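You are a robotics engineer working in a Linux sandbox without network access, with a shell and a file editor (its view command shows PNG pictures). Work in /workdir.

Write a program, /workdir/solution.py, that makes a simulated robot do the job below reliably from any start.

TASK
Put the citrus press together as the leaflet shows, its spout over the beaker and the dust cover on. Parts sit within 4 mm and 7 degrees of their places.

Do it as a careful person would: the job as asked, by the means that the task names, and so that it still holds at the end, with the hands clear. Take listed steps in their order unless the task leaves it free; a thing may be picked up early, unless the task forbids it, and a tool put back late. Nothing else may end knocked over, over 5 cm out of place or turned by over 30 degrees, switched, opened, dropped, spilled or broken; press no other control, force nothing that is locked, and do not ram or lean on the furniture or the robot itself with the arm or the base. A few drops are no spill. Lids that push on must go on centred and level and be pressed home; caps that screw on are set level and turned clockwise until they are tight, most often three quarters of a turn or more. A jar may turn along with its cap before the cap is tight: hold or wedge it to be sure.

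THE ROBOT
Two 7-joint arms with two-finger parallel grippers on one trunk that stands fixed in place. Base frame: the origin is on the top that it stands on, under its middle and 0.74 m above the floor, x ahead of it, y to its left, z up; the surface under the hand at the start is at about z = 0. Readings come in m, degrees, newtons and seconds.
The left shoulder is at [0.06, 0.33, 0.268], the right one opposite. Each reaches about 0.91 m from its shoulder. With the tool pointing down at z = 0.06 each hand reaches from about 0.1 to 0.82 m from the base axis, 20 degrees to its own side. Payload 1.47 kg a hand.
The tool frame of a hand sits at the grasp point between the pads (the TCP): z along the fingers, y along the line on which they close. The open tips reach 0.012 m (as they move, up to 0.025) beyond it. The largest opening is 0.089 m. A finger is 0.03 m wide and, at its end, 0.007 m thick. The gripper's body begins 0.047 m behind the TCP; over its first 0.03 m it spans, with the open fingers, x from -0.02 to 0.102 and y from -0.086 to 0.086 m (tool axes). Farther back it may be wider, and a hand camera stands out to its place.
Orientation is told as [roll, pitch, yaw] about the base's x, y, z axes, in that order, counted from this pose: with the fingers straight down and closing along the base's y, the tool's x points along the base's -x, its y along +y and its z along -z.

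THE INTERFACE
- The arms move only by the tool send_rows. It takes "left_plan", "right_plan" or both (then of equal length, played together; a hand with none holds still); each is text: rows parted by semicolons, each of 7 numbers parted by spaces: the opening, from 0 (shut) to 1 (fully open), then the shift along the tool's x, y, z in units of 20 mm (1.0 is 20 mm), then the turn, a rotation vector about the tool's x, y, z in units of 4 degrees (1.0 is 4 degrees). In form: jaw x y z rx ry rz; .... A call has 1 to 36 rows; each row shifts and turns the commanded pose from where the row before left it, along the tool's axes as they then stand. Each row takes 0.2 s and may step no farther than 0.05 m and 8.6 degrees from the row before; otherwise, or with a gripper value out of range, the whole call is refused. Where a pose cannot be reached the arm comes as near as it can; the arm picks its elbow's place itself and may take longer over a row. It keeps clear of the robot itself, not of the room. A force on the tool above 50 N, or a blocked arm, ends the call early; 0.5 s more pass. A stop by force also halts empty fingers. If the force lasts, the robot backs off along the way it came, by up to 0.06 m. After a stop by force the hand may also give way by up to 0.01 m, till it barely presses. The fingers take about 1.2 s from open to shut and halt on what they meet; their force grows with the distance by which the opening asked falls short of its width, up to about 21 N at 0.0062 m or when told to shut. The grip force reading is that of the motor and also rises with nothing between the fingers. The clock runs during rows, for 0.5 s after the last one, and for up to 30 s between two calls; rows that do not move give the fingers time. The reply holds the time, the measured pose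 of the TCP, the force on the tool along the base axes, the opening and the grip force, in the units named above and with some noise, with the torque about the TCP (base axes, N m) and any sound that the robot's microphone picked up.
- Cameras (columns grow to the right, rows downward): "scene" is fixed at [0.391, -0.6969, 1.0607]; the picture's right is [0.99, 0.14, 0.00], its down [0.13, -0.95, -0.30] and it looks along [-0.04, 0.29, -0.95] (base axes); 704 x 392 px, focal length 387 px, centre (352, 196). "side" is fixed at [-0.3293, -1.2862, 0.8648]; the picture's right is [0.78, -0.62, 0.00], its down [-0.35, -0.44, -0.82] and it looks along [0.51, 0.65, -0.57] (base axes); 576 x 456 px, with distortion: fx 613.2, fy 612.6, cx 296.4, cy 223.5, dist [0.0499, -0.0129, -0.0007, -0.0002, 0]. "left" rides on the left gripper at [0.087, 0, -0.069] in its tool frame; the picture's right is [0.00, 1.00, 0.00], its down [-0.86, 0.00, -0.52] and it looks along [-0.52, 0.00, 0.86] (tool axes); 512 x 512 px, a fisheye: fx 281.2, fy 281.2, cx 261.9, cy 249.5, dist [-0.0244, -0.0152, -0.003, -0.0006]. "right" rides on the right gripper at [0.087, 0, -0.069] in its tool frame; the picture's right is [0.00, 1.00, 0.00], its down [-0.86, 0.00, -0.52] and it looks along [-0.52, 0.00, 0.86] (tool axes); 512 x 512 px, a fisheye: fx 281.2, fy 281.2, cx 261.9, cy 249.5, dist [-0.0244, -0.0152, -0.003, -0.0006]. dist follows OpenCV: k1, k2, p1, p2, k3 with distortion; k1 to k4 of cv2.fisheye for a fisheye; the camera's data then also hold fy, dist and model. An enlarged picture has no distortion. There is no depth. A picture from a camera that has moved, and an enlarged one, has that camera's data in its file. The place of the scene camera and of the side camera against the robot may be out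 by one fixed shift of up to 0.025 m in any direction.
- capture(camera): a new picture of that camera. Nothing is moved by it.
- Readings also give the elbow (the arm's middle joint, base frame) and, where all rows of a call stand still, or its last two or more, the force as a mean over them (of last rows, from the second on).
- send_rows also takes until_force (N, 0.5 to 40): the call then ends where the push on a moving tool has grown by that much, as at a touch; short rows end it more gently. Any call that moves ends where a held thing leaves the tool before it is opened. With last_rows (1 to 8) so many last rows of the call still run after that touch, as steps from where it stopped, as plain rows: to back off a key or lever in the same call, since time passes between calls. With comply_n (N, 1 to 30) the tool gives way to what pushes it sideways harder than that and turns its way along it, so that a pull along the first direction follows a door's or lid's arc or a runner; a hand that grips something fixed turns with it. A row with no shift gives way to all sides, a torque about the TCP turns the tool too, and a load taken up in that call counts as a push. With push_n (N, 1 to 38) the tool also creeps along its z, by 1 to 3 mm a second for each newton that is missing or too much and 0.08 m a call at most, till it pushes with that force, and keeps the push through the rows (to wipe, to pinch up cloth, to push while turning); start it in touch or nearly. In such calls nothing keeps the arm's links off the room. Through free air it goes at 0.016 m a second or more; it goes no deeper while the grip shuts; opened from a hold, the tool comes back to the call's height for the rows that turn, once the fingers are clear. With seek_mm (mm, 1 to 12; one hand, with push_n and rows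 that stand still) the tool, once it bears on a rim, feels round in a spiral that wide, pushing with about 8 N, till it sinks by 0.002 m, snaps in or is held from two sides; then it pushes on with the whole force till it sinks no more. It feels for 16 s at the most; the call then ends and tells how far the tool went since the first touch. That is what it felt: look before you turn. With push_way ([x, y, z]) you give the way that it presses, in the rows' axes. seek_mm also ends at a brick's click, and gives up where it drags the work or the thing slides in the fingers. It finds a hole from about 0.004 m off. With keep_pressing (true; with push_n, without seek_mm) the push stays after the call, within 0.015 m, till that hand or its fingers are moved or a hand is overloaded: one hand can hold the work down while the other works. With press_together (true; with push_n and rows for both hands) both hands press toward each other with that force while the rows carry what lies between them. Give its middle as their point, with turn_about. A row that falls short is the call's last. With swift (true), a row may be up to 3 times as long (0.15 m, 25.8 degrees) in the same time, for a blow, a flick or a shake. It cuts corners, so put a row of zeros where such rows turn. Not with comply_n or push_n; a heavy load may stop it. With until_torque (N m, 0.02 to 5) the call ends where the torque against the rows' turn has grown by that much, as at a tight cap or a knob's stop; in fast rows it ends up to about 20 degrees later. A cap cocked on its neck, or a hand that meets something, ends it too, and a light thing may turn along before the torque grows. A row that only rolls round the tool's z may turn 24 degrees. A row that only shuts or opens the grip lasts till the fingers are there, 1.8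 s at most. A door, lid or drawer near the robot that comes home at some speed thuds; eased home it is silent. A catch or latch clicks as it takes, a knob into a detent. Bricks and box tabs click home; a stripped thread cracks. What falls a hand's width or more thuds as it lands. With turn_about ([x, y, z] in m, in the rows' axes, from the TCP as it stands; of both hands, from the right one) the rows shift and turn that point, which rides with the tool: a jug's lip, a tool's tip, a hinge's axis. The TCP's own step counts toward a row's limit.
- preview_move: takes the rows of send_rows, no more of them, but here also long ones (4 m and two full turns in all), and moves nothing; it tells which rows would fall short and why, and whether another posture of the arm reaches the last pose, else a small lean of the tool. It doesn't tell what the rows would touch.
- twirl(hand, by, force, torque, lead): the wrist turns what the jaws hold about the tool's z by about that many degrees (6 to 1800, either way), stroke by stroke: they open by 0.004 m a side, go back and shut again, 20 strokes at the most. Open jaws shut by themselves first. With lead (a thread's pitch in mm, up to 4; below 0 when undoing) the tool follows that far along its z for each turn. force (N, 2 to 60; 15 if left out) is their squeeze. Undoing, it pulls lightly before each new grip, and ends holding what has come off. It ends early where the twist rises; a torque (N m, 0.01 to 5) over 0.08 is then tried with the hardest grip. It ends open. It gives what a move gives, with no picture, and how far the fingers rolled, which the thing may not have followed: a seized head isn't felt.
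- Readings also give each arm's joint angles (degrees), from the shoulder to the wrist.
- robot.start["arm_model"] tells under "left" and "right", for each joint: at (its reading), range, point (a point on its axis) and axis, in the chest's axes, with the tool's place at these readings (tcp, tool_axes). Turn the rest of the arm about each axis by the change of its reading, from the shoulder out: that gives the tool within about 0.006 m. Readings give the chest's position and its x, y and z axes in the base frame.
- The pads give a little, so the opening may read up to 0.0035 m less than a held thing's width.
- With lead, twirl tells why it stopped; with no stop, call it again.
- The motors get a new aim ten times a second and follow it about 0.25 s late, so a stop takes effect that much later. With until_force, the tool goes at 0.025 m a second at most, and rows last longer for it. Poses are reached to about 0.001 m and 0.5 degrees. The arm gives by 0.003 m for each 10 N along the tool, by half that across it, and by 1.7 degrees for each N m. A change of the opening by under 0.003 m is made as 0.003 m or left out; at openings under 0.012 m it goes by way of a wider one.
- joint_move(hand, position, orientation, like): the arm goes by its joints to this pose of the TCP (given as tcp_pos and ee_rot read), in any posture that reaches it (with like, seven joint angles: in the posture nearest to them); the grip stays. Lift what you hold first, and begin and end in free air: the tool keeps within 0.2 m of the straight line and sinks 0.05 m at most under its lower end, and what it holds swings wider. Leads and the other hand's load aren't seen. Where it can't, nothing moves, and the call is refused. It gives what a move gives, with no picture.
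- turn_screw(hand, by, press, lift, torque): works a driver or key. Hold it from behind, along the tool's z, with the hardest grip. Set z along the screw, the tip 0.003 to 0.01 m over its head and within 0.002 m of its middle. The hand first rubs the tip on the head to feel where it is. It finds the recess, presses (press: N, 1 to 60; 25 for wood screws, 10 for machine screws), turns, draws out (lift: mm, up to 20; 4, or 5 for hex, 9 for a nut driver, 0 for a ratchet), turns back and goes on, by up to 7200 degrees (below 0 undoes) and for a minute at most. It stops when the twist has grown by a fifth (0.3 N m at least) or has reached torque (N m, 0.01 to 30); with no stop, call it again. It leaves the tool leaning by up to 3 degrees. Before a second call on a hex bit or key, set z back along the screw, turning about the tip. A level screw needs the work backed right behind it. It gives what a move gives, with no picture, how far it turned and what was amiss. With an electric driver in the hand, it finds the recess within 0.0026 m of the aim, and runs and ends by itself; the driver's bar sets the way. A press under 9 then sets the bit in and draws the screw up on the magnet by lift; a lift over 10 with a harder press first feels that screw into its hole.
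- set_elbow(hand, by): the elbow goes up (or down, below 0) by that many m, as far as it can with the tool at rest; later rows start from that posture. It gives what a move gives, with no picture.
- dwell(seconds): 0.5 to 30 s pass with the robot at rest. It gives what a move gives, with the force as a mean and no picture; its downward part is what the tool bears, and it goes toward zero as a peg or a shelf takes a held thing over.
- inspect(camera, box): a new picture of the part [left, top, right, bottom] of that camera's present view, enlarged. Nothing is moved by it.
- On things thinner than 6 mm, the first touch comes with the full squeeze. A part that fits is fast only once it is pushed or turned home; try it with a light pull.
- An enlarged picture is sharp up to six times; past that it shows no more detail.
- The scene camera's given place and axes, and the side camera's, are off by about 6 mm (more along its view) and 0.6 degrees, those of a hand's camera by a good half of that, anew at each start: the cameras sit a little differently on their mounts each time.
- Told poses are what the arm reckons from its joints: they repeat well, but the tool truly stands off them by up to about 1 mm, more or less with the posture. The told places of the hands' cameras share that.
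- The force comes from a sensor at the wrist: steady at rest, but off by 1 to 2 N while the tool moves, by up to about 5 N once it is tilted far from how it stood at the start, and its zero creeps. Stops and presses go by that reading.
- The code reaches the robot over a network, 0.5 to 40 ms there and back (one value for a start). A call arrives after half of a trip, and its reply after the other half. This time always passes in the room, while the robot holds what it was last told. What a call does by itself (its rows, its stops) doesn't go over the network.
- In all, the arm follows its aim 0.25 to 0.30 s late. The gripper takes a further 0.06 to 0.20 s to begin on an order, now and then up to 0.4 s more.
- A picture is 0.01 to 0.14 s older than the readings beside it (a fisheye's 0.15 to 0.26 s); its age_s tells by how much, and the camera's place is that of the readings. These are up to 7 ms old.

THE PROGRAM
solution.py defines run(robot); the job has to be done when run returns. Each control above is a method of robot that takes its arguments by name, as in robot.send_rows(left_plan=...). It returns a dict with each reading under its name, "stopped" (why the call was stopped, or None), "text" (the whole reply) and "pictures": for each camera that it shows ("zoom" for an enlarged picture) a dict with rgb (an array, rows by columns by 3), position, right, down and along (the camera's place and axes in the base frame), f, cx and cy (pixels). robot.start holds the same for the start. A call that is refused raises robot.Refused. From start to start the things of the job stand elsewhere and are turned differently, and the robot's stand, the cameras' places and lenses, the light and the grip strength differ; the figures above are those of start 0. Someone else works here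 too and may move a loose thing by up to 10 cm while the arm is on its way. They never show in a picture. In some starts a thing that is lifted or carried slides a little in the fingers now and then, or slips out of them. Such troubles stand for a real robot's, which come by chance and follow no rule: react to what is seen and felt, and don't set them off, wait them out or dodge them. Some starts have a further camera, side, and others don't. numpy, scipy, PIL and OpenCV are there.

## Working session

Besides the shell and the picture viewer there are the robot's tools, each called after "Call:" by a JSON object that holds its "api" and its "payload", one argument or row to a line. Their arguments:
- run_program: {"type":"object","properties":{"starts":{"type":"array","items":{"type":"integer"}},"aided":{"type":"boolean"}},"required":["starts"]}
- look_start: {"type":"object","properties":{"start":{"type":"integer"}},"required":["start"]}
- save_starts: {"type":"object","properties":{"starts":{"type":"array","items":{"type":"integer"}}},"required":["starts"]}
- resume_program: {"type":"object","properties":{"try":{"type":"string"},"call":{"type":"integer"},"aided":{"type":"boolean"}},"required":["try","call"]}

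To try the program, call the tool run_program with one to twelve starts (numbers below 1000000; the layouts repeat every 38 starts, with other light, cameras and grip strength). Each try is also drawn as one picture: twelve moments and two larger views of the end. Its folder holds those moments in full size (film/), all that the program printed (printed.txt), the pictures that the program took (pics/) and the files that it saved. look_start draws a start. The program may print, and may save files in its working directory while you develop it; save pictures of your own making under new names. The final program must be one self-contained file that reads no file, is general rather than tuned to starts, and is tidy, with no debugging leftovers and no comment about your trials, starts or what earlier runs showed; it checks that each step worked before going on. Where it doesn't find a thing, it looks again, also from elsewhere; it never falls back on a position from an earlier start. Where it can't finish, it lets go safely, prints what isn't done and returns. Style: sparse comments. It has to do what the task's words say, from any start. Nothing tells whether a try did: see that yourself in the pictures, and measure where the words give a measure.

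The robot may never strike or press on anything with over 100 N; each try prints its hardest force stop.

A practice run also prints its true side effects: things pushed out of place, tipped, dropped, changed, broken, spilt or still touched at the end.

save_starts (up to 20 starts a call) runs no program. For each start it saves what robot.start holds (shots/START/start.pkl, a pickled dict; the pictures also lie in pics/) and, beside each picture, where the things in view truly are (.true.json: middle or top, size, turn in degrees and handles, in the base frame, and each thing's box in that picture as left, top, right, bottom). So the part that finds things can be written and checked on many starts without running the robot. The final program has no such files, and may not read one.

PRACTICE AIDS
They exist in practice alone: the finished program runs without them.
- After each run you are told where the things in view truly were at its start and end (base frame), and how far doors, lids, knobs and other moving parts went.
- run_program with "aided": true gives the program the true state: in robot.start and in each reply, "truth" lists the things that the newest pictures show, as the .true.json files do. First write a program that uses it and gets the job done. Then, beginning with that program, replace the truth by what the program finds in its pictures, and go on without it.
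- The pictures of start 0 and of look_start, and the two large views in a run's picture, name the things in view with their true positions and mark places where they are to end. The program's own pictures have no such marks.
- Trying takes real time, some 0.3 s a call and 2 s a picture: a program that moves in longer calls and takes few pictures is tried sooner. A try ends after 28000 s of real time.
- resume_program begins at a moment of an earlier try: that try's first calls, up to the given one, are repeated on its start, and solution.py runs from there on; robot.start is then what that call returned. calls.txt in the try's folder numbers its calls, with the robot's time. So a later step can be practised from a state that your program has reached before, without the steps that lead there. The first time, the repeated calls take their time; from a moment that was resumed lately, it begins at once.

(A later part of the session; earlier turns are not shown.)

```bash
cd /workdir; cat src/40_arm.py src/45_plan.py
```

```text
# ---------------------------------------------------------------- the arms

SHOULDER = {'left': np.array([0.06, 0.33, 0.268]), 'right': np.array([0.06, -0.33, 0.268])}
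OUTWARD = {'left': 1, 'right': -1}
UPPER_ARM, FOREARM, WRIST_OFFSET, HAND_LENGTH = 0.2977, 0.3511, 0.076, 0.247
FULL_OPENING = 0.0888
DOWN = np.diag([-1.0, 1, -1, 1])
STILL = [0.0] * 6


def tool(x, y, z, yaw, lean=0.0):
    """A pose with the fingers down; a positive lean raises the camera."""
    return frame(x, y, z, yaw) @ DOWN @ turn('y', lean)


def lifted(T, dz):
    return frame(z=dz) @ T


def heading(T):
    return math.degrees(math.atan2(-T[0, 1], T[1, 1]))


def bearing(side, T):
    """Distance and direction of the tool from the shoulder, and the wrist's turn (0 to 360) against that."""
    d = T[:2, 3] - SHOULDER[side][:2]
    azimuth = math.degrees(math.atan2(d[1], d[0]))
    return norm(d), azimuth, (heading(T) - azimuth) % 360


def around(side, r, azimuth, z, wrist, lean=0.0):
    x, y = SHOULDER[side][:2] + r * np.array([math.cos(math.radians(azimuth)), math.sin(math.radians(azimuth))])
    return tool(x, y, z, azimuth + wrist, lean)


def wrist_centre(side, T):
    """The wrist's centre as seen from the shoulder, for an arm that lies in an upright plane."""
    p = T[:3, 3] - HAND_LENGTH * T[:3, 2] - SHOULDER[side]
    out = np.array([p[0], p[1], 0])
    out = out - T[:3, 2] * (out @ T[:3, 2])
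    return p - WRIST_OFFSET * out / (norm(out) + 1e-9)


def plain_posture(side, T):
    """Joint angles with the elbow up and the arm in one upright plane."""
    w = wrist_centre(side, T)
    d = np.clip(norm(w), 0.14, 0.647)
    inner = math.acos((UPPER_ARM ** 2 + d * d - FOREARM ** 2) / (2 * UPPER_ARM * d))
    j2 = math.degrees(math.atan2(norm(w[:2]), w[2]) - inner) - 10.2
    j4 = math.degrees(math.acos((d * d - UPPER_ARM ** 2 - FOREARM ** 2) / (2 * UPPER_ARM * FOREARM))) + 22.9
    azimuth = math.degrees(math.atan2(w[1], w[0]))
    pitch = math.degrees(math.atan2(T[:2, 2] @ w[:2] / norm(w[:2]), -T[2, 2]))
    j7 = (heading(T) - azimuth) % 360 - 180
    return [round(v, 1) for v in (-OUTWARD[side] * azimuth, j2, 0, j4, 0, 180 - j2 - j4 - pitch, OUTWARD[side] * j7)]


def strain(side, T):
    """0 for a pose that comes easily to the arm, more towards its limits, infinite beyond them."""
    w = wrist_centre(side, T)
    twisted = max(abs(bearing(side, T)[2] - 180), abs(plain_posture(side, T)[6]))
    if not 0.15 < norm(w) < 0.638 or twisted > 155 or norm(w[:2]) < 0.07:
        return math.inf
    return ramp(norm(w), 0.21, 0.15) + ramp(norm(w), 0.57, 0.64) + ramp(twisted, 100, 160) + twisted / 1000


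def between(A, B, s):
    T = A @ twist([0, 0, 0, *(s * Rotation.from_matrix(A[:3, :3].T @ B[:3, :3]).as_rotvec())])
    T[:3, 3] = A[:3, 3] + s * (B[:3, 3] - A[:3, 3])
    return T


def sweep(side, A, B):
    """Poses after A up to B that go round the shoulder and keep the wrist within its range."""
    ends = [np.array([*bearing(side, T)[:2], T[2, 3], bearing(side, T)[2]]) for T in (A, B)]
    leans = [inv(around(side, *e)) @ T for e, T in zip(ends, (A, B))]
    d = ends[1] - ends[0]
    n = int(max(gap(A, B)[0] / 0.028, abs(d[1] + d[3]) / 7.5, abs(d[3]) / 12, gap(*leans)[1] / 5)) + 1
    return [around(side, *(ends[0] + d * i / n)) @ between(*leans, i / n) for i in range(1, n + 1)]


def drawn_in(side, T):
    """The same pose at an easy distance from the shoulder."""
    r, azimuth, _ = bearing(side, T)
    return frame(*apply(frame(yaw=azimuth), [np.clip(r, 0.26, 0.54) - r, 0, 0])) @ T


class Arm:
    def __init__(self, robot, side):
        self.robot, self.side = robot, side
        self.reading = robot.start
        self.opening = FULL_OPENING
        self.mount, self.calibrated, self.parked = np.eye(4), False, False
        self.lens = robot.start['pictures'][side]
        self.camera = inv(self.pose) @ View(self.lens).told

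    def read(self, name):
        return np.array(self.reading[self.side + '_' + name], float)

    @property
    def pose(self):
        T = frame(*self.read('tcp_pos'))
        T[:3, :3] = Rotation.from_euler('xyz', self.read('ee_rot'), degrees=True).as_matrix() @ DOWN[:3, :3]
        return T

    @property
    def width(self):
        return float(np.clip(self.read('gripper_width'), 0, FULL_OPENING))

    def rows(self, poses, step, spin):
        rows, T = [], self.pose
        for goal in poses:
            d, a = gap(T, goal)
            n = max(1, math.ceil(d / step), math.ceil(a / spin))
            line = [between(T, goal, i / n) for i in range(n + 1)]
            for A, B in zip(line, line[1:]):
                D = inv(A) @ B
                rows.append([*(D[:3, 3] / 0.02), *(Rotation.from_matrix(D[:3, :3]).as_rotvec(degrees=True) / 4)])
            T = goal
        return rows

    def plan(self, rows):
        jaw = min(1.0, self.opening / FULL_OPENING)
        return {self.side + '_plan': '; '.join(' '.join('%.4f' % v for v in (jaw, *row)) for row in rows)}

    def send(self, rows, **options):
        for i in range(0, len(rows), 36):
            self.reading = self.robot.send_rows(**self.plan(rows[i:i + 36]), **options)
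            if self.reading['stopped']:
                break
        return self.reading['stopped']

    def move(self, poses, step=0.032, spin=8.0):
        return self.send(self.rows(poses, step, spin) + [STILL] * 2)

    def feel(self, T, force, step=0.005, **options):
        """Go slowly towards T and stop at a touch."""
        return self.send(self.rows([T], step, 2.0), until_force=force, **options)

    def can_follow(self, poses):
        poses = poses[::-1][::len(poses) // 30 + 1][::-1]
        try:
            return 'every row is in reach' in self.robot.preview_move(**self.plan(self.rows(poses, 10, 100)))['text']
        except self.robot.Refused:
            return False

    def swing(self, T):
        """Go to T by the joints, into the plain posture."""
        angles = Rotation.from_matrix(T[:3, :3] @ DOWN[:3, :3]).as_euler('xyz', degrees=True)
        try:
            self.reading = self.robot.joint_move(hand=self.side, position=[float(v) for v in T[:3, 3]],
                                                 orientation=[float(v) for v in angles],
                                                 like=plain_posture(self.side, T))
        except self.robot.Refused:
            return False
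        self.parked = False
        self.send([STILL] * 2)
        return gap(self.pose, T)[0] < 0.01

    def set_opening(self, opening):
        self.opening = min(opening, FULL_OPENING)
        return self.send([STILL] * 2)

    def view(self, picture):
        return View(picture, self.mount, [(gripper_shape(self.width), self.pose)], self.side)

    def picture(self):
        return self.view(self.robot.capture(camera=self.side)['pictures'][self.side])

    def close_up(self, points, margin=0.012):
        """An enlarged picture that holds the given points."""
        eye = View(self.lens)
        eye.told = self.pose @ self.camera
        eye.set_mount(self.mount)
        uv = eye.project(points)
        middle = (uv.min(0) + uv.max(0)) / 2
        half = np.ptp(uv, axis=0).max() / 2 + margin * eye.scale(np.mean(points, 0))
        half = np.clip(half, eye.w / 12, eye.w / 3)
        middle = np.clip(middle, half, np.array([eye.w, eye.h]) - half)
        box = [int(round(v)) for v in (*(middle - half), *(middle + half))]
        return self.view(self.robot.inspect(camera=self.side, box=box)['pictures']['zoom'])


# ---------------------------------------------------------------- planning

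ROBOT_POSTS = np.array([(0, 0, 0.05, 2), *((*SHOULDER[s][:2], r, top) for s in SIDES for r, top in ((0.064, 0.015), (0.048, 2)))])
FAR_LIMIT = 0.725
CRUISE = 0.11
LEANS = (0, -12, 12, -24, 24, -35, 35)
Grip = collections.namedtuple('Grip', 'side tool width lean')


def grip_pose(pinch, yaw, lean):
    """The tool in the part's frame, with the pads' lowest corner at the pinch's floor."""
    R, tip = DOWN @ turn('y', lean), tip_reach(pinch.width * MM)
    side = -1 if lean > 0 else 1
    corner = apply(R, [side * 0.015, 0, tip])
    beside = 15 * math.cos(math.radians(lean)) if pinch.y else max(15 - 0.45 * abs(lean), 2)
    return frame(yaw=yaw) @ frame(*(np.array([-side * beside, pinch.y, pinch.floor]) * MM - corner)) @ R


def approach_opening(width):
    return min(FULL_OPENING, width + 0.016)


def load_balls(name, hold):
    P = SHAPES[name].points[::len(SHAPES[name].points) // 50 + 1]
    P = apply(hold, np.vstack([P, P[::2] * (0.5, 0.5, 1)]))
    return np.column_stack([P, np.full(len(P), 2 * MM)])


def post_distance(W, posts):
    if not len(posts):
        return np.full(W.shape[:-1], 1.0)
    out = np.hypot(W[..., 0, None] - posts[:, 0], W[..., 1, None] - posts[:, 1]) - posts[:, 2]
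    up = W[..., 2, None] - posts[:, 3]
    return np.where((out > 0) & (up > 0), np.hypot(out, up), np.maximum(out, up)).min(-1)


def carried(poses, balls):
    poses = np.array(poses)
    return np.einsum('nij,mj->nmi', poses[:, :3, :3], balls[:, :3]) + poses[:, None, :3, 3]


class Room:
    """What stands where: loose things in the robot's frame, fitted parts in that of the press's base."""

    def __init__(self):
        self.loose, self.fitted, self.easels, self.clutter = {}, {}, [], np.zeros((0, 2))
        self.span = (0.0, 0.0)

    def pose(self, name):
        return self.loose['base'] @ self.fitted[name] if name in self.fitted else self.loose[name]

    def seat(self, name):
        return self.loose['base'] @ seat_of(name)

    def press(self):
        return ['base', *self.fitted]

    def bodies(self, without=()):
        return [(SHAPES[n], self.pose(n)) for n in (*self.loose, *self.fitted) if n not in without]

    def posts(self, without=()):
        posts = [(*p, 0.007, 0.09) for p in self.clutter]
        for name in {*self.loose, *self.fitted} - {*without}:
            T = self.pose(name)
            if name in POSTS and tilt_of(T) < 8:
                posts += [(*apply(T, [x * MM, y * MM, 0])[:2], r * MM, T[2, 3] + top * MM) for x, y, r, top in POSTS[name]]
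            else:
                P, middle = apply(T, SHAPES[name].points), apply(T, SHAPES[name].middle)
                posts.append((*middle[:2], norm(P[:, :2] - middle[:2]).max(), P[:, 2].max()))
        return np.array(posts).reshape(-1, 4)

    def over_things(self, poses, balls, posts):
        """For each pose, the room between the balls and the posts or the easels."""
        W = carried(poses, balls)
        near = ((posts[:, :2] > W.min((0, 1))[:2] - 0.15) & (posts[:, :2] < W.max((0, 1))[:2] + 0.15)).all(1)
        d = post_distance(W, posts[near])
        for easel in self.easels:
            x, y, z = np.moveaxis(apply(inv(easel), W), -1, 0)
            out = np.stack([abs(x) - 0.215, np.maximum(z - 0.268, 0.5 * z - 0.866 * y - 0.006)], -1)
            d = np.minimum(d, np.where((out > 0).all(-1), norm(out), out.max(-1)))
        return (d - balls[:, 3]).min(1)

    def beside_walls(self, poses, balls):
        W = carried(poses, balls)
        return (np.minimum(post_distance(W, ROBOT_POSTS), FAR_LIMIT - W[..., 0]) - balls[:, 3]).min(1)

    def costs(self, side, poses, opening, rise, without=()):
        """How awkward it is for the hand to come down to each pose from the given height above it."""
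        cost = np.array([max(strain(side, T), strain(side, lifted(T, rise))) for T in poses])
        if np.isfinite(cost).any():
            balls, posts = gripper_balls(opening), self.posts(without)
            lowest = carried(poses, balls)[..., 2] - balls[:, 3]
            posts = posts[posts[:, 3] > lowest.min() - 2.5 * MM]
            room = np.minimum(self.over_things(poses, balls, posts), self.beside_walls(poses, balls))
            room = np.minimum(room, lowest[:, 12:].min(1))
            cost += np.where(room > 2 * MM, 2 * ramp(room, 0.025, 0) ** 2 + 0.3 * ramp(room, 0.06, 0), np.inf)
        return cost

    def seat_costs(self, side, name, poses, width):
        nest = [name, 'dish'] if SEATS[name].y else [name, *self.press()]
        rise = (SEATS[name].entry - SEATS[name].z) * MM + 0.025
        turns = (-50, 0, 50) if name == 'small cone' else (0,)
        return np.max([self.costs(side, [spun(T, a) for T in poses], width + 0.01, rise, nest) for a in turns], 0)

    def grips(self, name, start, end=None):
        """Ways (cost, grip) to take the part at start and put it on its seat, or else at end, best first."""
        found, seat = [], self.seat(name) if end is None else end
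        period = SEATS[name].period if end is None else 15
        for side, pinch, lean in itertools.product(SIDES, PINCHES[name], LEANS[:3] if end is None else LEANS):
            width, tools = pinch.width * MM, [grip_pose(pinch, yaw, lean) for yaw in ANY_WAY]
            opening = approach_opening(width)
            take = self.costs(side, [start @ G for G in tools], opening, CRUISE, [name])
            if np.isfinite(take).any():
                ends = [seat @ G for G in tools]
                put = self.seat_costs(side, name, ends, width) if end is None else self.costs(side, ends, opening, CRUISE, [name])
                for i in (yaw // 15 for yaw in pinch.yaws):
                    square = abs(wrap(15 * i, 180)) / 50 if name == 'paddle' else 0
                    cost = take[i] + put[i % (period // 15)::period // 15].min() + abs(lean) / 25 + square
                    if np.isfinite(cost):
                        found.append((cost + 0.5 * (pinch.width > 60), Grip(side, tools[i], width, lean)))
        return sorted(found, key=lambda f: f[0])

    def free_spots(self, name):
        """Bare places on the table, the roomy ones near the press first."""
        G = grid((0.16, self.span[0]), (0.52, self.span[1]), 0.02).reshape(-1, 3)
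        ball = np.array([[0, 0, 0, norm(SHAPES[name].points[:, :2]).max()]])
        poses = [frame(*p) for p in G]
        posts = self.posts([name]) + (0, 0, 0, 1)
        room = np.minimum(self.over_things(poses, ball, posts), self.beside_walls(poses, ball) - 0.12)
        cost = 3 * ramp(room, 0.06, 0.01) + 2 * norm(G - self.loose['base'][:3, 3])
        if name in self.loose:
            cost += 2 * norm(G - self.loose[name][:3, 3])
        spots = []
        for i in np.argsort(cost):
            if room[i] > 0.015 and all(norm(G[i] - T[:3, 3]) > 0.07 for T in spots):
                spots.append(poses[i])
        return spots

    def ways(self, name):
        """(cost, grip, spot): straight to the seat with no spot, or to a spot that is easier to go on from."""
        start = self.loose[name]
        ways = [(cost, grip, None) for cost, grip in self.grips(name, start)[:6]]
        if not ways or ways[0][0] > 2.5:
            for spot in self.free_spots(name)[:6]:
                onward = self.grips(name, spot)
                if onward:
                    ways += [(cost + onward[0][0] + 1.5, grip, spot) for cost, grip in self.grips(name, start, spot)[:4]]
        return sorted(ways, key=lambda w: w[0])

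    def route(self, side, A, B, balls, without=()):
        """Poses from A to B that rise first and pass over everything, or None."""
        far = gap(A, B)[0] > 0.08 or gap(A, B)[1] > 20
        stops = [A, drawn_in(side, A), drawn_in(side, B), B] if far else [A, B]
        poses = [A] + [T for a, b in zip(stops, stops[1:]) if max(gap(a, b)) > 1e-3 for T in sweep(side, a, b)]
        if self.beside_walls(poses, balls).min() < min(0, self.beside_walls([A], balls)[0] - MM):
            return None
        posts, low = self.posts(without), min(A[2, 3], B[2, 3])
        z = np.array([T[2, 3] for T in poses])
        need = np.maximum(z + CRUISE - (carried(poses, balls)[..., 2] - balls[:, 3]).min(1), low)
        for _ in range(40):
            tight = self.over_things([lifted(T, dz) for T, dz in zip(poses, need - z)], balls, posts) < 0.018
            need += 0.01 * tight
            if not tight.any():
                break
        need = np.maximum(need, z)
        need = np.minimum(np.maximum.accumulate(need), np.maximum.accumulate(need[::-1])[::-1])
        steps = abs(np.subtract.outer(np.arange(len(z)), np.arange(len(z))))
        need = (need - 0.016 * np.maximum(steps - 1, 0)).max(1)
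        poses = [lifted(T, dz) for T, dz in zip(poses, need - z)]
        return poses[:1] + poses + poses[-1:] + [B]
```

```bash
cd /workdir; cat solution.py | tail -80; cat dev/hook.py dev/data.py dev/t_detect.py dev/t_plan.py dev/t_easel.py dev/pk2png.py dev/lay.py; ls runs runs/007_start0 runs/007_start0/* | head -80
```

```text
            self.reading = self.robot.send_rows(**self.plan(rows[i:i + 36], self.opening), **options)
            if self.reading['stopped']:
                break
        return self.reading['stopped']

    def move(self, poses, step=0.035, spin=8.0, **options):
        return self.send(self.rows(poses, step, spin) + ([] if options else [[0] * 6] * 2), **options)

    def can_follow(self, poses, opening=None):
        rows = self.rows(poses, 10, 100)
        opening = self.opening if opening is None else opening
        try:
            return 'every row is in reach' in self.robot.preview_move(**self.plan(rows, opening))['text']
        except self.robot.Refused:
            return False

    def swing(self, T):
        """Go to T by the joints, into the plain posture."""
        angles = Rotation.from_matrix(T[:3, :3] @ DOWN[:3, :3]).as_euler('xyz', degrees=True)
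        try:
            self.reading = self.robot.joint_move(hand=self.side, position=[float(v) for v in T[:3, 3]],
                                                 orientation=[float(v) for v in angles],
                                                 like=plain_posture(self.side, T))
        except self.robot.Refused:
            return False
        return gap(self.pose, T)[0] < 0.01

    def wait(self, seconds=0.5):
        self.reading = self.robot.send_rows(**self.plan([[0] * 6] * max(1, round(seconds / 0.2)), self.opening))

    def set_opening(self, opening):
        self.opening = min(opening, FULL_OPENING)
        self.send([[0] * 6])

    def picture(self):
        return View(self.robot.capture(camera=self.side)['pictures'][self.side], self.mount)

    def close_up(self, points, margin=0.012):
        """An enlarged picture that holds the given points."""
        eye = View(self.lens)
        eye.told = self.pose @ self.camera
        eye.set_mount(self.mount)
        uv = eye.project(points)
        middle = (uv.min(0) + uv.max(0)) / 2
        half = np.ptp(uv, axis=0).max() / 2 + margin * eye.scale(np.mean(points, 0))
        half = np.clip(half, eye.w / 12, eye.w / 3)
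        middle = np.clip(middle, half, np.array([eye.w, eye.h]) - half)
        box = [int(round(v)) for v in (*(middle - half), *(middle + half))]
        return View(self.robot.inspect(camera=self.side, box=box)['pictures']['zoom'], self.mount)

import pickle as _pk, os as _os, time as _time
class Spy:
    def __init__(s,robot,keep=True):
        s._r=robot; s.start=robot.start; s.Refused=robot.Refused; s.truth={t['name']:t for t in robot.start.get('truth',[])}; s.n=0; s.last=robot.start; s.keep=keep; s.tag=''
    def __getattr__(s,name):
        f=getattr(s._r,name)
        def g(**kw):
            r=f(**kw); s.n+=1
            for t in r.get('truth',[]): s.truth[t['name']]=t
            if 'left_tcp_pos' in r: s.last=r
            if r.get('pictures') and s.keep:
                for k,p in r['pictures'].items():
                    q=dict(p); q['png']=cv2.imencode('.png',p['rgb'])[1]; del q['rgb']
                    _pk.dump(dict(pic=q,cam=kw.get('camera'),truth=dict(s.truth),tag=s.tag,reading={a:b for a,b in s.last.items() if a.startswith(('left_','right_'))}),open('v%04d.pkl'%s.n,'wb'))
            if r.get('stopped'): print('   [%d t=%s] %s STOP %s'%(s.n,r.get('t'),name,r['stopped']))
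            if 'heard' in r: print('   [%d] heard'%s.n,r['heard'])
            return r
        return g
def run(robot):
    robot=Spy(robot); A={s:Arm(robot,s) for s in SIDES}
    def sw(a,T,tag=''):
        t=robot.last['t']; ok=a.swing(T); print(a.side,tag,ok,round(robot.last['t']-t,1),np.round(a.read('joint angles')-plain_posture(a.side,T)),np.round(gap(a.pose,T),4))
    park=lambda a: sw(a,around(a.side,0.4,OUTWARD[a.side]*90,0.35,180),'park')
    for a in A.values(): a.move([lifted(a.pose,0.38-a.pose[2,3])])
    park(A['right'])
    for side in SIDES:
        a=A[side]; o=OUTWARD[side]
        for az in (-55,0,55):
            sw(a,around(side,0.29,az*o,0.36,180,20)); robot.tag='survey'; a.picture()
        park(a)

import pickle as _pk, os as _os, time as _time
class Spy:
    def __init__(s,robot,keep=True):
        s._r=robot; s.start=robot.start; s.Refused=robot.Refused; s.truth={t['name']:t for t in robot.start.get('truth',[])}; s.n=0; s.last=robot.start; s.keep=keep; s.tag=''
    def __getattr__(s,name):
        f=getattr(s._r,name)
        def g(**kw):
            r=f(**kw); s.n+=1
            for t in r.get('truth',[]): s.truth[t['name']]=t
            if 'left_tcp_pos' in r: s.last=r
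            if r.get('pictures') and s.keep:
                for k,p in r['pictures'].items():
                    q=dict(p); q['png']=cv2.imencode('.png',p['rgb'])[1]; del q['rgb']
                    _pk.dump(dict(pic=q,cam=kw.get('camera'),truth=dict(s.truth),tag=s.tag,reading={a:b for a,b in s.last.items() if a.startswith(('left_','right_'))}),open('v%04d.pkl'%s.n,'wb'))
            if r.get('stopped'): print('   [%d t=%s] %s STOP %s'%(s.n,r.get('t'),name,r['stopped']))
            if 'heard' in r: print('   [%d] heard'%s.n,r['heard'])
            return r
        return g
import sys,glob,pickle,os,time
sys.path.insert(0,'dev')
for f in sorted(glob.glob('src/[1234]*.py')): exec(compile(open(f).read(),f,'exec'))
from pk2png import load
np.set_printoptions(precision=3,suppress=True,linewidth=200)
N={'citrus press base':'base','drip dish':'dish','juice beaker':'beaker','drive spindle':'spindle','spouted juice bowl':'bowl','pulp strainer':'strainer','pulp paddle':'paddle','small reamer cone':'small cone','large reamer cone':'large cone','dust cover':'cover'}
def tpose(t):
    return frame(*t['centre'][:2],t['foot_top_z'][0],t['yaw'])@frame(0,{'citrus press base':.04,'spouted juice bowl':.019}.get(t['name'],0))
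def pics(run,tag=None):
    D=[dict(load(f),file=f) for f in sorted(glob.glob(run+'/v*.pkl'))]
    return [d for d in D if tag is None or d['tag'].startswith(tag)]
def draw(v,items,k=1,im=None,col=(255,0,255)):
    if im is None: im=cv2.resize(v.rgb,None,fx=k,fy=k,interpolation=cv2.INTER_CUBIC)
    for sh,T,*hid in items:
        P,D=v.visible_edges(sh,T,*hid)
        for u in (v.project(apply(T,P))+.5)*k-.5: cv2.circle(im,(int(round(u[0]*16)),int(round(u[1]*16))),12,col,-1,cv2.LINE_AA,4)
    return im
def save(ims,cols,f='tmp/a.png'):
    ims=list(ims)
    while len(ims)%cols: ims.append(ims[0]*0)
    cv2.imwrite(f,np.vstack([np.hstack(ims[i:i+cols]) for i in range(0,len(ims),cols)])[...,::-1])
def toolpose(d):
    r=d['reading']; s=d['cam']; T=frame(*r[s+'_tcp_pos']); T[:3,:3]=Rotation.from_euler('xyz',r[s+'_ee_rot'],degrees=True).as_matrix()@np.diag([-1.,1,-1]); return T
def mkview(d,mount=np.eye(4)):
    v=View(d['pic'],mount,[(gripper_shape(d['reading'][d['cam']+'_gripper_width']),toolpose(d))]); v.side=d['cam']; return v
exec(open('dev/data.py').read())
for run in sys.argv[1:]:
    D=pics(run,'survey')[:6]; tr={N[n]:tpose(t) for n,t in D[-1]['truth'].items() if n in N}; V=[mkview(d) for d in D]; t0=time.time(); out=[]; res={}
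    G={name:clusters(name,[f for v in V for f in detect(v,name)]) for name in PARTS}; t1=time.time()
    sure={n:g[0] for n,g in G.items() if g and len(g[0])>1 and n!='base'}
    M,P=calibrate([(f[2],n) for n,g in sure.items() for f in g],{n:g[0][1] for n,g in sure.items()})
    for v in V: v.set_mount(M[v.side])
    t2=time.time()
    for name in PARTS:
        R=ranked(V,name,G[name])+[(0,np.eye(4))]*2; w,T=R[0]; res[name]=T
        e=norm(T[:2,3]-tr[name][:2,3])*1000; per={'base':360,'bowl':360,'paddle':180,'spindle':90}.get(name)
        out.append('%s %.2f/%.2f e%.1f%s%s'%(name[:5],w,R[1][0],e,' y%.0f'%wrap(yaw_of(T)-yaw_of(tr[name]),per) if per else '',' !!' if not 0<=e<12 else ''))
    print(run[-2:],'%.0f+%.0f+%.0fs'%(t1-t0,t2-t1,time.time()-t2),' | '.join(out))
    print('    ',*[(m[:3,3]*1000).round(1).tolist()+Rotation.from_matrix(m[:3,:3]).as_rotvec(degrees=True).round(2).tolist() for m in M.values()])
exec(open('dev/data.py').read())
import json
def truth(s):
    T={}
    for f in glob.glob('shots/%d/pics/*.true.json'%s):
        for t in json.load(open(f))['things']: T[t['name']]=t
    return T
for s in map(int,sys.argv[1:]):
    tr=truth(s); R=Room(); R.loose={N[n]:tpose(t) for n,t in tr.items() if n in N}
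    ys=[T[1,3] for T in R.loose.values()]; R.span=(min(ys),max(ys))
    t=tr.get('leaflet'); R.easels=[frame(*t['centre'][:2],0,t['yaw'])@frame(0,-.094) if t else frame(.532,-.607,0,-90)]
    out=[]; t0=time.time()
    for name in SEATS:
        o=name[:5]
        for k in range(2):
            W=R.ways(name)
            if not W: o+=' NONE!!'; break
            c,g,spot=W[0]; o+=' %s%s %.1f'%(g.side[0].upper(),'%+d'%g.lean if g.lean else '',c)
            if spot is None: break
            o+='>(%.2f,%.2f)'%tuple(spot[:2,3]); R.loose[name]=spot
        del R.loose[name]; R.fitted[name]=seat_of(name); out.append(o)
    print(s,'%.0fs'%(time.time()-t0),' | '.join(out))
exec(open('dev/data.py').read())
ims=[]
for run in sys.argv[1:]:
    D=pics(run,'survey')[:6]; tr=D[-1]['truth']; V=[mkview(d) for d in D]; t0=time.time()
    B=[(SHAPES[N[n]],tpose(t)) for n,t in tr.items() if n in N]; E=find_easels(V,B)
    C=find_clutter(V,B+[(LEAFLET,e@turn('x',-30)) for e in E]); t=tr.get('leaflet')
    print(run[-2:],round(time.time()-t0,1),[(e[:2,3].round(3).tolist(),round(yaw_of(e))) for e in E],t and (apply(frame(*t['centre'],t['yaw']),[0,-.094,0])[:2],t['yaw']),len(C))
    im=np.full((260,620,3),255,np.uint8); px=lambda p:(int(310-p[1]*300),int(240-p[0]*300))
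    for n,t in tr.items():
        if n in N or n.endswith('pot'): cv2.circle(im,px(tpose(t)[:2,3]),int(t['size'][0]*150),(0,150,0) if n in N else (0,0,255),1)
    for c in C: cv2.circle(im,px(c),1,(255,0,0),-1)
    for e in E: cv2.line(im,px(apply(e,[.21,0,0])),px(apply(e,[-.21,0,0])),(0,0,0),2)
    cv2.rectangle(im,(0,0),(619,259),(0,0,0)); ims.append(im)
save(ims,3)
import sys,pickle,glob,cv2,numpy as np
def load(f):
    d=pickle.load(open(f,'rb')); p=d['pic']; p['rgb']=cv2.imdecode(p['png'],1); return d
if __name__=='__main__':
    out,cols,size=sys.argv[1],int(sys.argv[2]),int(sys.argv[3]); ims=[]
    for f in sys.argv[4:]:
        d=load(f); im=d['pic']['rgb']; k=size/max(im.shape[:2]); im=cv2.resize(im,None,fx=k,fy=k,interpolation=cv2.INTER_AREA); c=np.zeros((size,size,3),np.uint8); c[:im.shape[0],:im.shape[1]]=im
        cv2.putText(c,f.split('/')[-1][:-4]+' '+str(d['cam'])+' '+d['tag'],(3,12),0,0.45,(255,255,0),1); ims.append(c)
    while len(ims)%cols: ims.append(ims[0]*0)
    cv2.imwrite(out,np.vstack([np.hstack(ims[i:i+cols]) for i in range(0,len(ims),cols)])[...,::-1])
import json,glob,pickle
exec(open('src/10_geom.py').read())
N={'citrus press base':'base','drip dish':'dish','juice beaker':'beaker','drive spindle':'spindle','spouted juice bowl':'bowl','pulp strainer':'strainer','pulp paddle':'paddle','small reamer cone':'small cone','large reamer cone':'large cone','dust cover':'cover'}
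def truth(s):
    T={}
    for f in glob.glob('shots/%d/pics/*.true.json'%s):
        for t in json.load(open(f))['things']: T[t['name']]=t
    return T
def pose(t):
    T=frame(*t['centre'][:2],0,t['yaw'])
    return T@frame(0,{'citrus press base':.04,'spouted juice bowl':.019}.get(t['name'],0))
if __name__=='__main__':
  S=np.array([[.06,.33],[.06,-.33]])
  for s in range(20):
    T=truth(s); o=[]
    for n,k in N.items():
        if n not in T: o.append(k+':?'); continue
        p=pose(T[n]); r=norm(S-p[:2,3])
        if k=='base': o.append('base(%.2f,%.2f) L%.2f R%.2f tray L%.2f R%.2f'%(*p[:2,3],*r,*norm(S-(p@frame(0,-.102))[:2,3])))
        elif r.min()<.21: o.append('%s %.2f/%.2f'%(k,r.min(),r.max()))
    pots=[t for n,t in T.items() if n.endswith('pot')]
    d=min([(norm(np.array(t['centre'][:2])-pose(T[n])[:2,3]).round(3),N[n]) for t in pots for n in N if n in T] or [(9,'')])
    L=T.get('leaflet'); dl=''
    if L:
        F=inv(frame(*L['centre'][:2],0,L['yaw'])); q=[(apply(F,pose(T[n])[:3,3]),N[n]) for n in N if n in T]
        dl=sorted([(round(float(-p[1]-.0965),3),k) for p,k in q if abs(p[0])<.28])[:2]
    print(s,'; '.join(o),'| pot',float(d[0]),d[1],'| leaf',dl)
  a=pickle.load(open('shots/3/start.pkl','rb'))['arm_model']; print(a)
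  print(sorted({n for s in range(20) for n in truth(s)}))
runs/007_start0/calls.txt
runs/007_start0/film.png
runs/007_start0/printed.txt
runs/007_start0/solution.py
runs/007_start0/v0007.pkl
runs/007_start0/v0010.pkl
runs/007_start0/v0013.pkl
runs/007_start0/v0015.pkl
runs/007_start0/v0017.pkl
runs/007_start0/v0019.pkl
runs/007_start0/v0021.pkl
runs/007_start0/v0025.pkl
runs/007_start0/v0030.pkl
runs/007_start0/v0033.pkl
runs/007_start0/v0036.pkl
runs/007_start0/v0040.pkl
runs/007_start0/v0042.pkl
runs/007_start0/v0044.pkl
runs/007_start0/v0046.pkl
runs/007_start0/v0048.pkl
runs/007_start0/v0052.pkl

runs:
002_start0
003_start0
004_start12
005_start18
006_start9
007_start0
007_start5
008_start38
008_start39
008_start40
008_start41
008_start42
008_start43
008_start44
008_start45
008_start46
008_start47

runs/007_start0:
calls.txt
film
film.png
pics
printed.txt
solution.py
v0007.pkl
v0010.pkl
v0013.pkl
v0015.pkl
v0017.pkl
v0019.pkl
v0021.pkl
v0025.pkl
v0030.pkl
v0033.pkl
v0036.pkl
v0040.pkl
v0042.pkl
v0044.pkl
v0046.pkl
v0048.pkl
v0052.pkl

runs/007_start0/film:
00_0s.png
01_6s.png
02_12s.png
03_18s.png
04_23s.png
05_30s.png
06_42s.png
07_48s.png
08_57s.png
09_62s.png
10_68s.png
11_68s.png
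```

View /workdir/start0/pics/000_scene.png

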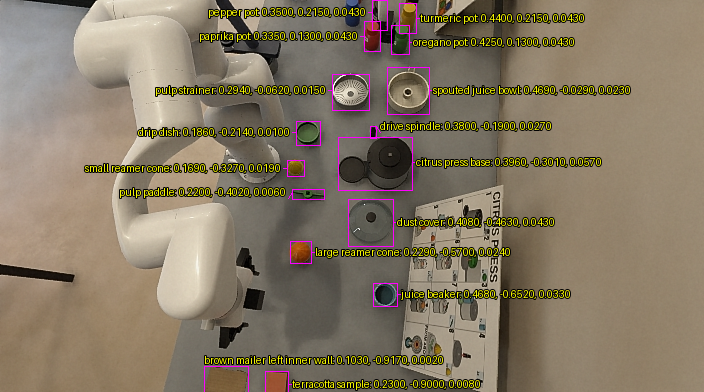

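View /workdir/start0/pics/000_side.png

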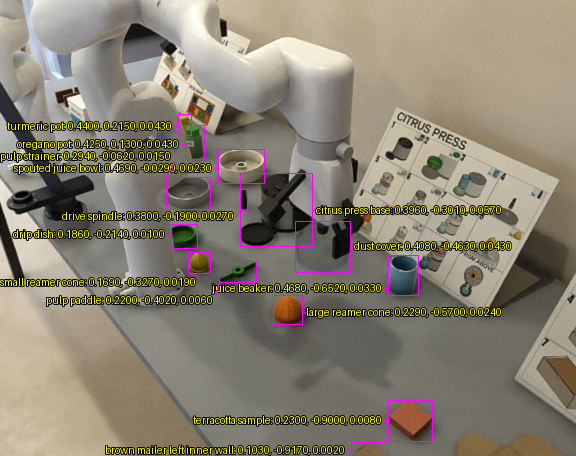

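```bash
cd /workdir; ls pics tmp | head -80; cat runs/007_start0/printed.txt | head -50; cat runs/007_start0/calls.txt | head -20; cat runs/007_start0/solution.py | tail -32
```

```text
pics:

tmp:
a.png
b.png
fit_ba.png
fit_be.png
fit_bo.png
fit_cg.png
fit_di.png
fit_lc.png
fit_pa.png
fit_sc.png
fit_sp.png
fit_st.png
m.png
m2.png
m3.png
m4.png
o1
o2
sc0.png
sc1.png
sc2.png
t.py
right park True 2.9 [-86.  -14.9  -3.5 112.5  -0.7  82.7   0.9] [-90.0, -15.1, 0, 112.5, 0, 82.6, -0.0] [0.0006 0.4126]
left  True 3.1 [ 36.5 -53.4  11.2 141.9  12.9  71.4 -12.3] [55.0, -52.0, 0, 142.2, 0, 89.9, 0.0] [0.0006 0.2153]
left  True 1.4 [ 17.5 -57.4  -9.6 143.6 -12.3  73.9  12.3] [0.0, -56.4, 0, 143.9, 0, 92.5, 0.0] [0.0003 0.1   ]
left  False 0.0 [ 17.5 -57.4  -9.6 143.6 -12.4  73.8  12.2] [59.0, 50.6, 0, 31.5, 0, 98.0, 0.0] [ 0.6334 61.9391]
left  True 2.8 [ 31.5 -25.3  -1.3 129.4  -0.6  75.8   0.3] [30.0, -25.2, 0, 129.3, 0, 75.9, 0.0] [0.0008 0.1   ]
left park True 3.2 [-86.9 -15.   -2.8 112.4  -0.5  82.6   0.6] [-90.0, -15.1, 0, 112.5, 0, 82.6, 0.0] [0.0004 0.3001]
right  True 3.1 [ 36.6 -53.2  11.1 141.7  12.9  71.5 -12.1] [55.0, -52.0, 0, 142.2, 0, 89.9, 0.0] [0.0008 0.2585]
right  True 1.4 [ 17.3 -57.2  -9.6 143.4 -12.1  74.1  12.2] [-0.0, -56.4, 0, 143.9, 0, 92.5, -0.0] [2.000e-04 3.162e-01]
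right  True 2.5 [-71.4 -57.4   8.9 143.8  11.6  73.5 -11.6] [-55.0, -56.4, 0, 143.9, 0, 92.5, -0.0] [0.0005 0.2586]
right  True 2.4 [ 5.000e+00 -1.980e+01  4.000e-01  1.217e+02  1.000e-01  7.810e+01
  1.000e-01] [5.4, -19.8, 0, 121.6, 0, 78.2, -0.0] [0.0006 0.1187]
right  True 2.6 [ 2.990e+01 -2.500e+01  1.000e-01  1.292e+02  1.000e-01  7.600e+01
 -2.000e-01] [30.0, -25.2, 0, 129.3, 0, 75.9, -0.0] [0.0004 0.2828]
right park True 3.9 [-86.6 -15.   -2.9 112.4  -0.6  82.8   0.6] [-90.0, -15.1, 0, 112.5, 0, 82.6, -0.0] [0.0008 0.2236]
1 1.6 s send_rows
2 3.1 s send_rows
3 6.0 s joint_move
4 6.7 s send_rows
5 9.8 s joint_move
6 10.5 s send_rows
7 10.5 s capture
8 11.9 s joint_move
9 12.7 s send_rows
10 12.7 s capture
11 13.4 s send_rows
12 18.1 s send_rows
13 18.1 s inspect
14 19.2 s send_rows
15 19.2 s inspect
16 20.2 s send_rows
17 20.2 s inspect
18 21.4 s send_rows
19 21.4 s inspect
20 22.5 s send_rows
                for k,p in r['pictures'].items():
                    q=dict(p); q['png']=cv2.imencode('.png',p['rgb'])[1]; del q['rgb']
                    _pk.dump(dict(pic=q,cam=kw.get('camera'),truth=dict(s.truth),tag=s.tag,reading={a:b for a,b in s.last.items() if a.startswith(('left_','right_'))}),open('v%04d.pkl'%s.n,'wb'))
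            if r.get('stopped'): print('   [%d t=%s] %s STOP %s'%(s.n,r.get('t'),name,r['stopped']))
            if 'heard' in r: print('   [%d] heard'%s.n,r['heard'])
            return r
        return g
def run(robot):
    robot=Spy(robot); A={s:Arm(robot,s) for s in SIDES}
    def sw(a,T,tag=''):
        t=robot.last['t']; ok=a.swing(T); print(a.side,tag,ok,round(robot.last['t']-t,1),a.read('joint angles'),plain_posture(a.side,T),np.round(gap(a.pose,T),4)); a.wait(0.2)
    park=lambda a: sw(a,around(a.side,0.4,OUTWARD[a.side]*90,0.35,180),'park')
    for a in A.values(): a.move([lifted(a.pose,0.38-a.pose[2,3])])
    park(A['right'])
    tb=robot.truth['citrus press base']; B=frame(*tb['centre'][:2],0,tb['yaw'])@frame(0,0.04)
    for side in SIDES:
        a=A[side]; o=OUTWARD[side]
        for r,az,wr in ((0.30,-55*o,180),(0.28,0,180),(0.28,55*o,180)):
            if side=='left' and az>0: continue
            sw(a,around(side,r,az,0.36,wr,20)); robot.tag='survey'; a.picture()
        r,az,_=bearing(side,B)
        for wr,z,back,lean in ((180,0.2,0.0,0),(90,0.3,0.0,10),(90,0.19,0.03,0),(270,0.19,0.03,0),(270,0.3,0.0,10)):
            T=tool(*B[:2,3],z,az+wr,lean)@frame(-back)
            if (T@frame(0.11))[0,3]>0.58: T=tool(*B[:2,3],max(z,0.28),az+wr,lean)@frame(-back)
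            if wr==180: sw(a,lifted(T,0.32-T[2,3])); a.move([T])
            else: a.move(sweep(side,a.pose,T))
            robot.tag='calib'; a.close_up(apply(B,SHAPES['base'].points))
            robot.tag='fingers'
        a.move([lifted(a.pose,0.05)])
        sw(a,around(side,0.35,-30*o,0.3,180))
        a.close_up(apply(a.pose,[[0,-0.06,0.01],[0,0.06,-0.02]]))
        park(a)
```

```bash
cd /workdir; ls runs/002_start0 runs/002_start0/pics runs/003_start0 runs/003_start0/pics | head -120; cat shots/0/pics/000_scene.true.json | head -c 2500
```

```text
runs/002_start0:
calls.txt
film
film.png
pics
printed.txt
solution.py

runs/002_start0/pics:
000_left.json
000_left.png
000_right.json
000_right.png
000_scene.json
000_scene.png
000_side.json
000_side.png
001_zoom.json
001_zoom.png
002_zoom.json
002_zoom.png
003_zoom.json
003_zoom.png
004_zoom.json
004_zoom.png
005_zoom.json
005_zoom.png

runs/003_start0:
calls.txt
film
film.png
leaf.pkl
leaf.png
lf00.pkl
lf00.png
lf01.pkl
lf01.png
lf02.pkl
lf02.png
lf10.pkl
lf10.png
lf11.pkl
lf11.png
lf12.pkl
lf12.png
lf20.pkl
lf20.png
lf21.pkl
lf21.png
lf22.pkl
lf22.png
pics
printed.txt
side0.pkl
side0.png
side1.pkl
side1.png
side2.pkl
side2.png
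side3.pkl
side3.png
side4.pkl
side4.png
side5.pkl
side5.png
solution.py

runs/003_start0/pics:
000_left.json
000_left.png
000_right.json
000_right.png
000_scene.json
000_scene.png
000_side.json
000_side.png
001_zoom.json
001_zoom.png
002_zoom.json
002_zoom.png
003_zoom.json
003_zoom.png
004_zoom.json
004_zoom.png
005_zoom.json
005_zoom.png
006_zoom.json
006_zoom.png
008_right.json
008_right.png
009_zoom.json
009_zoom.png
010_zoom.json
010_zoom.png
011_zoom.json
011_zoom.png
012_zoom.json
012_zoom.png
013_zoom.json
013_zoom.png
014_zoom.json
014_zoom.png
015_zoom.json
015_zoom.png
016_zoom.json
016_zoom.png
017_zoom.json
017_zoom.png
{"time_s": 0.0, "things": [{"name": "citrus press base", "centre": [0.396, -0.301, 0.057], "size": [0.124, 0.204, 0.113], "yaw": -81.0, "tilt": 0, "foot_top_z": [0.0, 0.113], "box": [338, 137, 412, 190]}, {"name": "drip dish", "centre": [0.186, -0.214, 0.01], "size": [0.07, 0.07, 0.019], "yaw": -125.0, "tilt": 0, "foot_top_z": [0.0, 0.019], "box": [296, 121, 320, 145]}, {"name": "juice beaker", "centre": [0.468, -0.652, 0.033], "size": [0.057, 0.056, 0.066], "yaw": 21.0, "tilt": 0, "foot_top_z": [0.0, 0.066], "box": [373, 283, 397, 306]}, {"name": "drive spindle", "centre": [0.38, -0.19, 0.027], "size": [0.018, 0.018, 0.053], "yaw": -73.0, "tilt": 0, "foot_top_z": [0.0, 0.053], "box": [370, 126, 376, 138]}, {"name": "spouted juice bowl", "centre": [0.469, -0.029, 0.023], "size": [0.124, 0.162, 0.045], "yaw": 177.0, "tilt": 0, "foot_top_z": [0.0, 0.045], "box": [387, 67, 429, 114]}, {"name": "pulp strainer", "centre": [0.294, -0.062, 0.015], "size": [0.112, 0.112, 0.03], "yaw": -29.0, "tilt": 0, "foot_top_z": [0.0, 0.03], "box": [332, 74, 369, 110]}, {"name": "pulp paddle", "centre": [0.22, -0.402, 0.006], "size": [0.092, 0.026, 0.012], "yaw":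 -179.0, "tilt": 0, "foot_top_z": [0.0, 0.012], "box": [292, 189, 324, 199]}, {"name": "small reamer cone", "centre": [0.169, -0.327, 0.019], "size": [0.048, 0.048, 0.038], "yaw": -138.0, "tilt": 0, "foot_top_z": [0.0, 0.038], "box": [287, 160, 304, 176]}, {"name": "large reamer cone", "centre": [0.229, -0.57, 0.024], "size": [0.057, 0.057, 0.048], "yaw": 174.0, "tilt": 0, "foot_top_z": [0.0, 0.048], "box": [290, 241, 311, 263]}, {"name": "dust cover", "centre": [0.408, -0.463, 0.043], "size": [0.123, 0.123, 0.086], "yaw": -98.0, "tilt": 0, "foot_top_z": [0.0, 0.086], "box": [348, 199, 393, 246]}, {"name": "oregano pot", "centre": [0.425, 0.13, 0.043], "size": [0.05, 0.05, 0.086], "yaw": -85.0, "tilt": 0, "foot_top_z": [0.0, 0.086], "box": [391, 25, 409, 54]}, {"name": "paprika pot", "centre": [0.335, 0.13, 0.043], "size": [0.05, 0.05, 0.086], "yaw": -82.0, "tilt": 0, "foot_top_z": [0.0, 0.086], "box": [364, 21, 380, 51]}, {"name": "terracotta sample", "centre": [0.23, -0.9, 0.008], "size": [0.05, 0.05, 0.016], "yaw": -85.0, "tilt": 0, "foot_top_z": [0.0, 0.016], "box": [265, 371, 288, 392]}, {"name": "brown mailer left inner wall", "centre": [0.103, -0.917, 0.002], "handles": [[0.103, -0.896, 0.002]], "moves": "turns", "axis": [1.0, 0.0, 0.0], "pivot": [0.103, -0.946, 0.002], "now": 0.0, "shut_open": [90.0, 0.0], "box
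```

View /workdir/runs/003_start0/leaf.png

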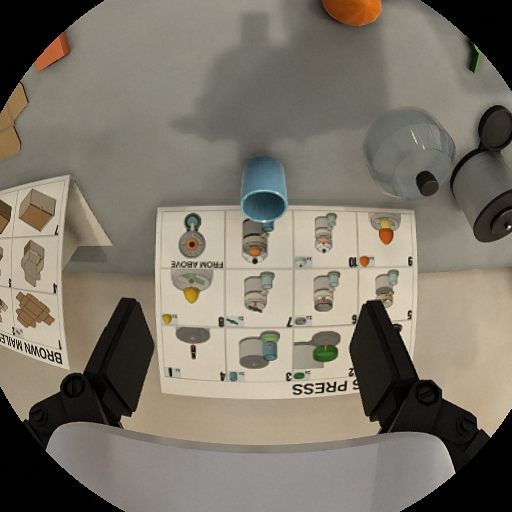

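```bash
cd /workdir; python -c "
import cv2,numpy as np
ims=[[cv2.resize(cv2.imread('runs/003_start0/lf%d%d.png'%(i,j)),(480,480)) for j in range(3)] for i in range(3)]
im=np.vstack([np.hstack(r) for r in ims]); cv2.imwrite('tmp/a.png',cv2.rotate(im,cv2.ROTATE_180))"
```

```text
(no output)
```

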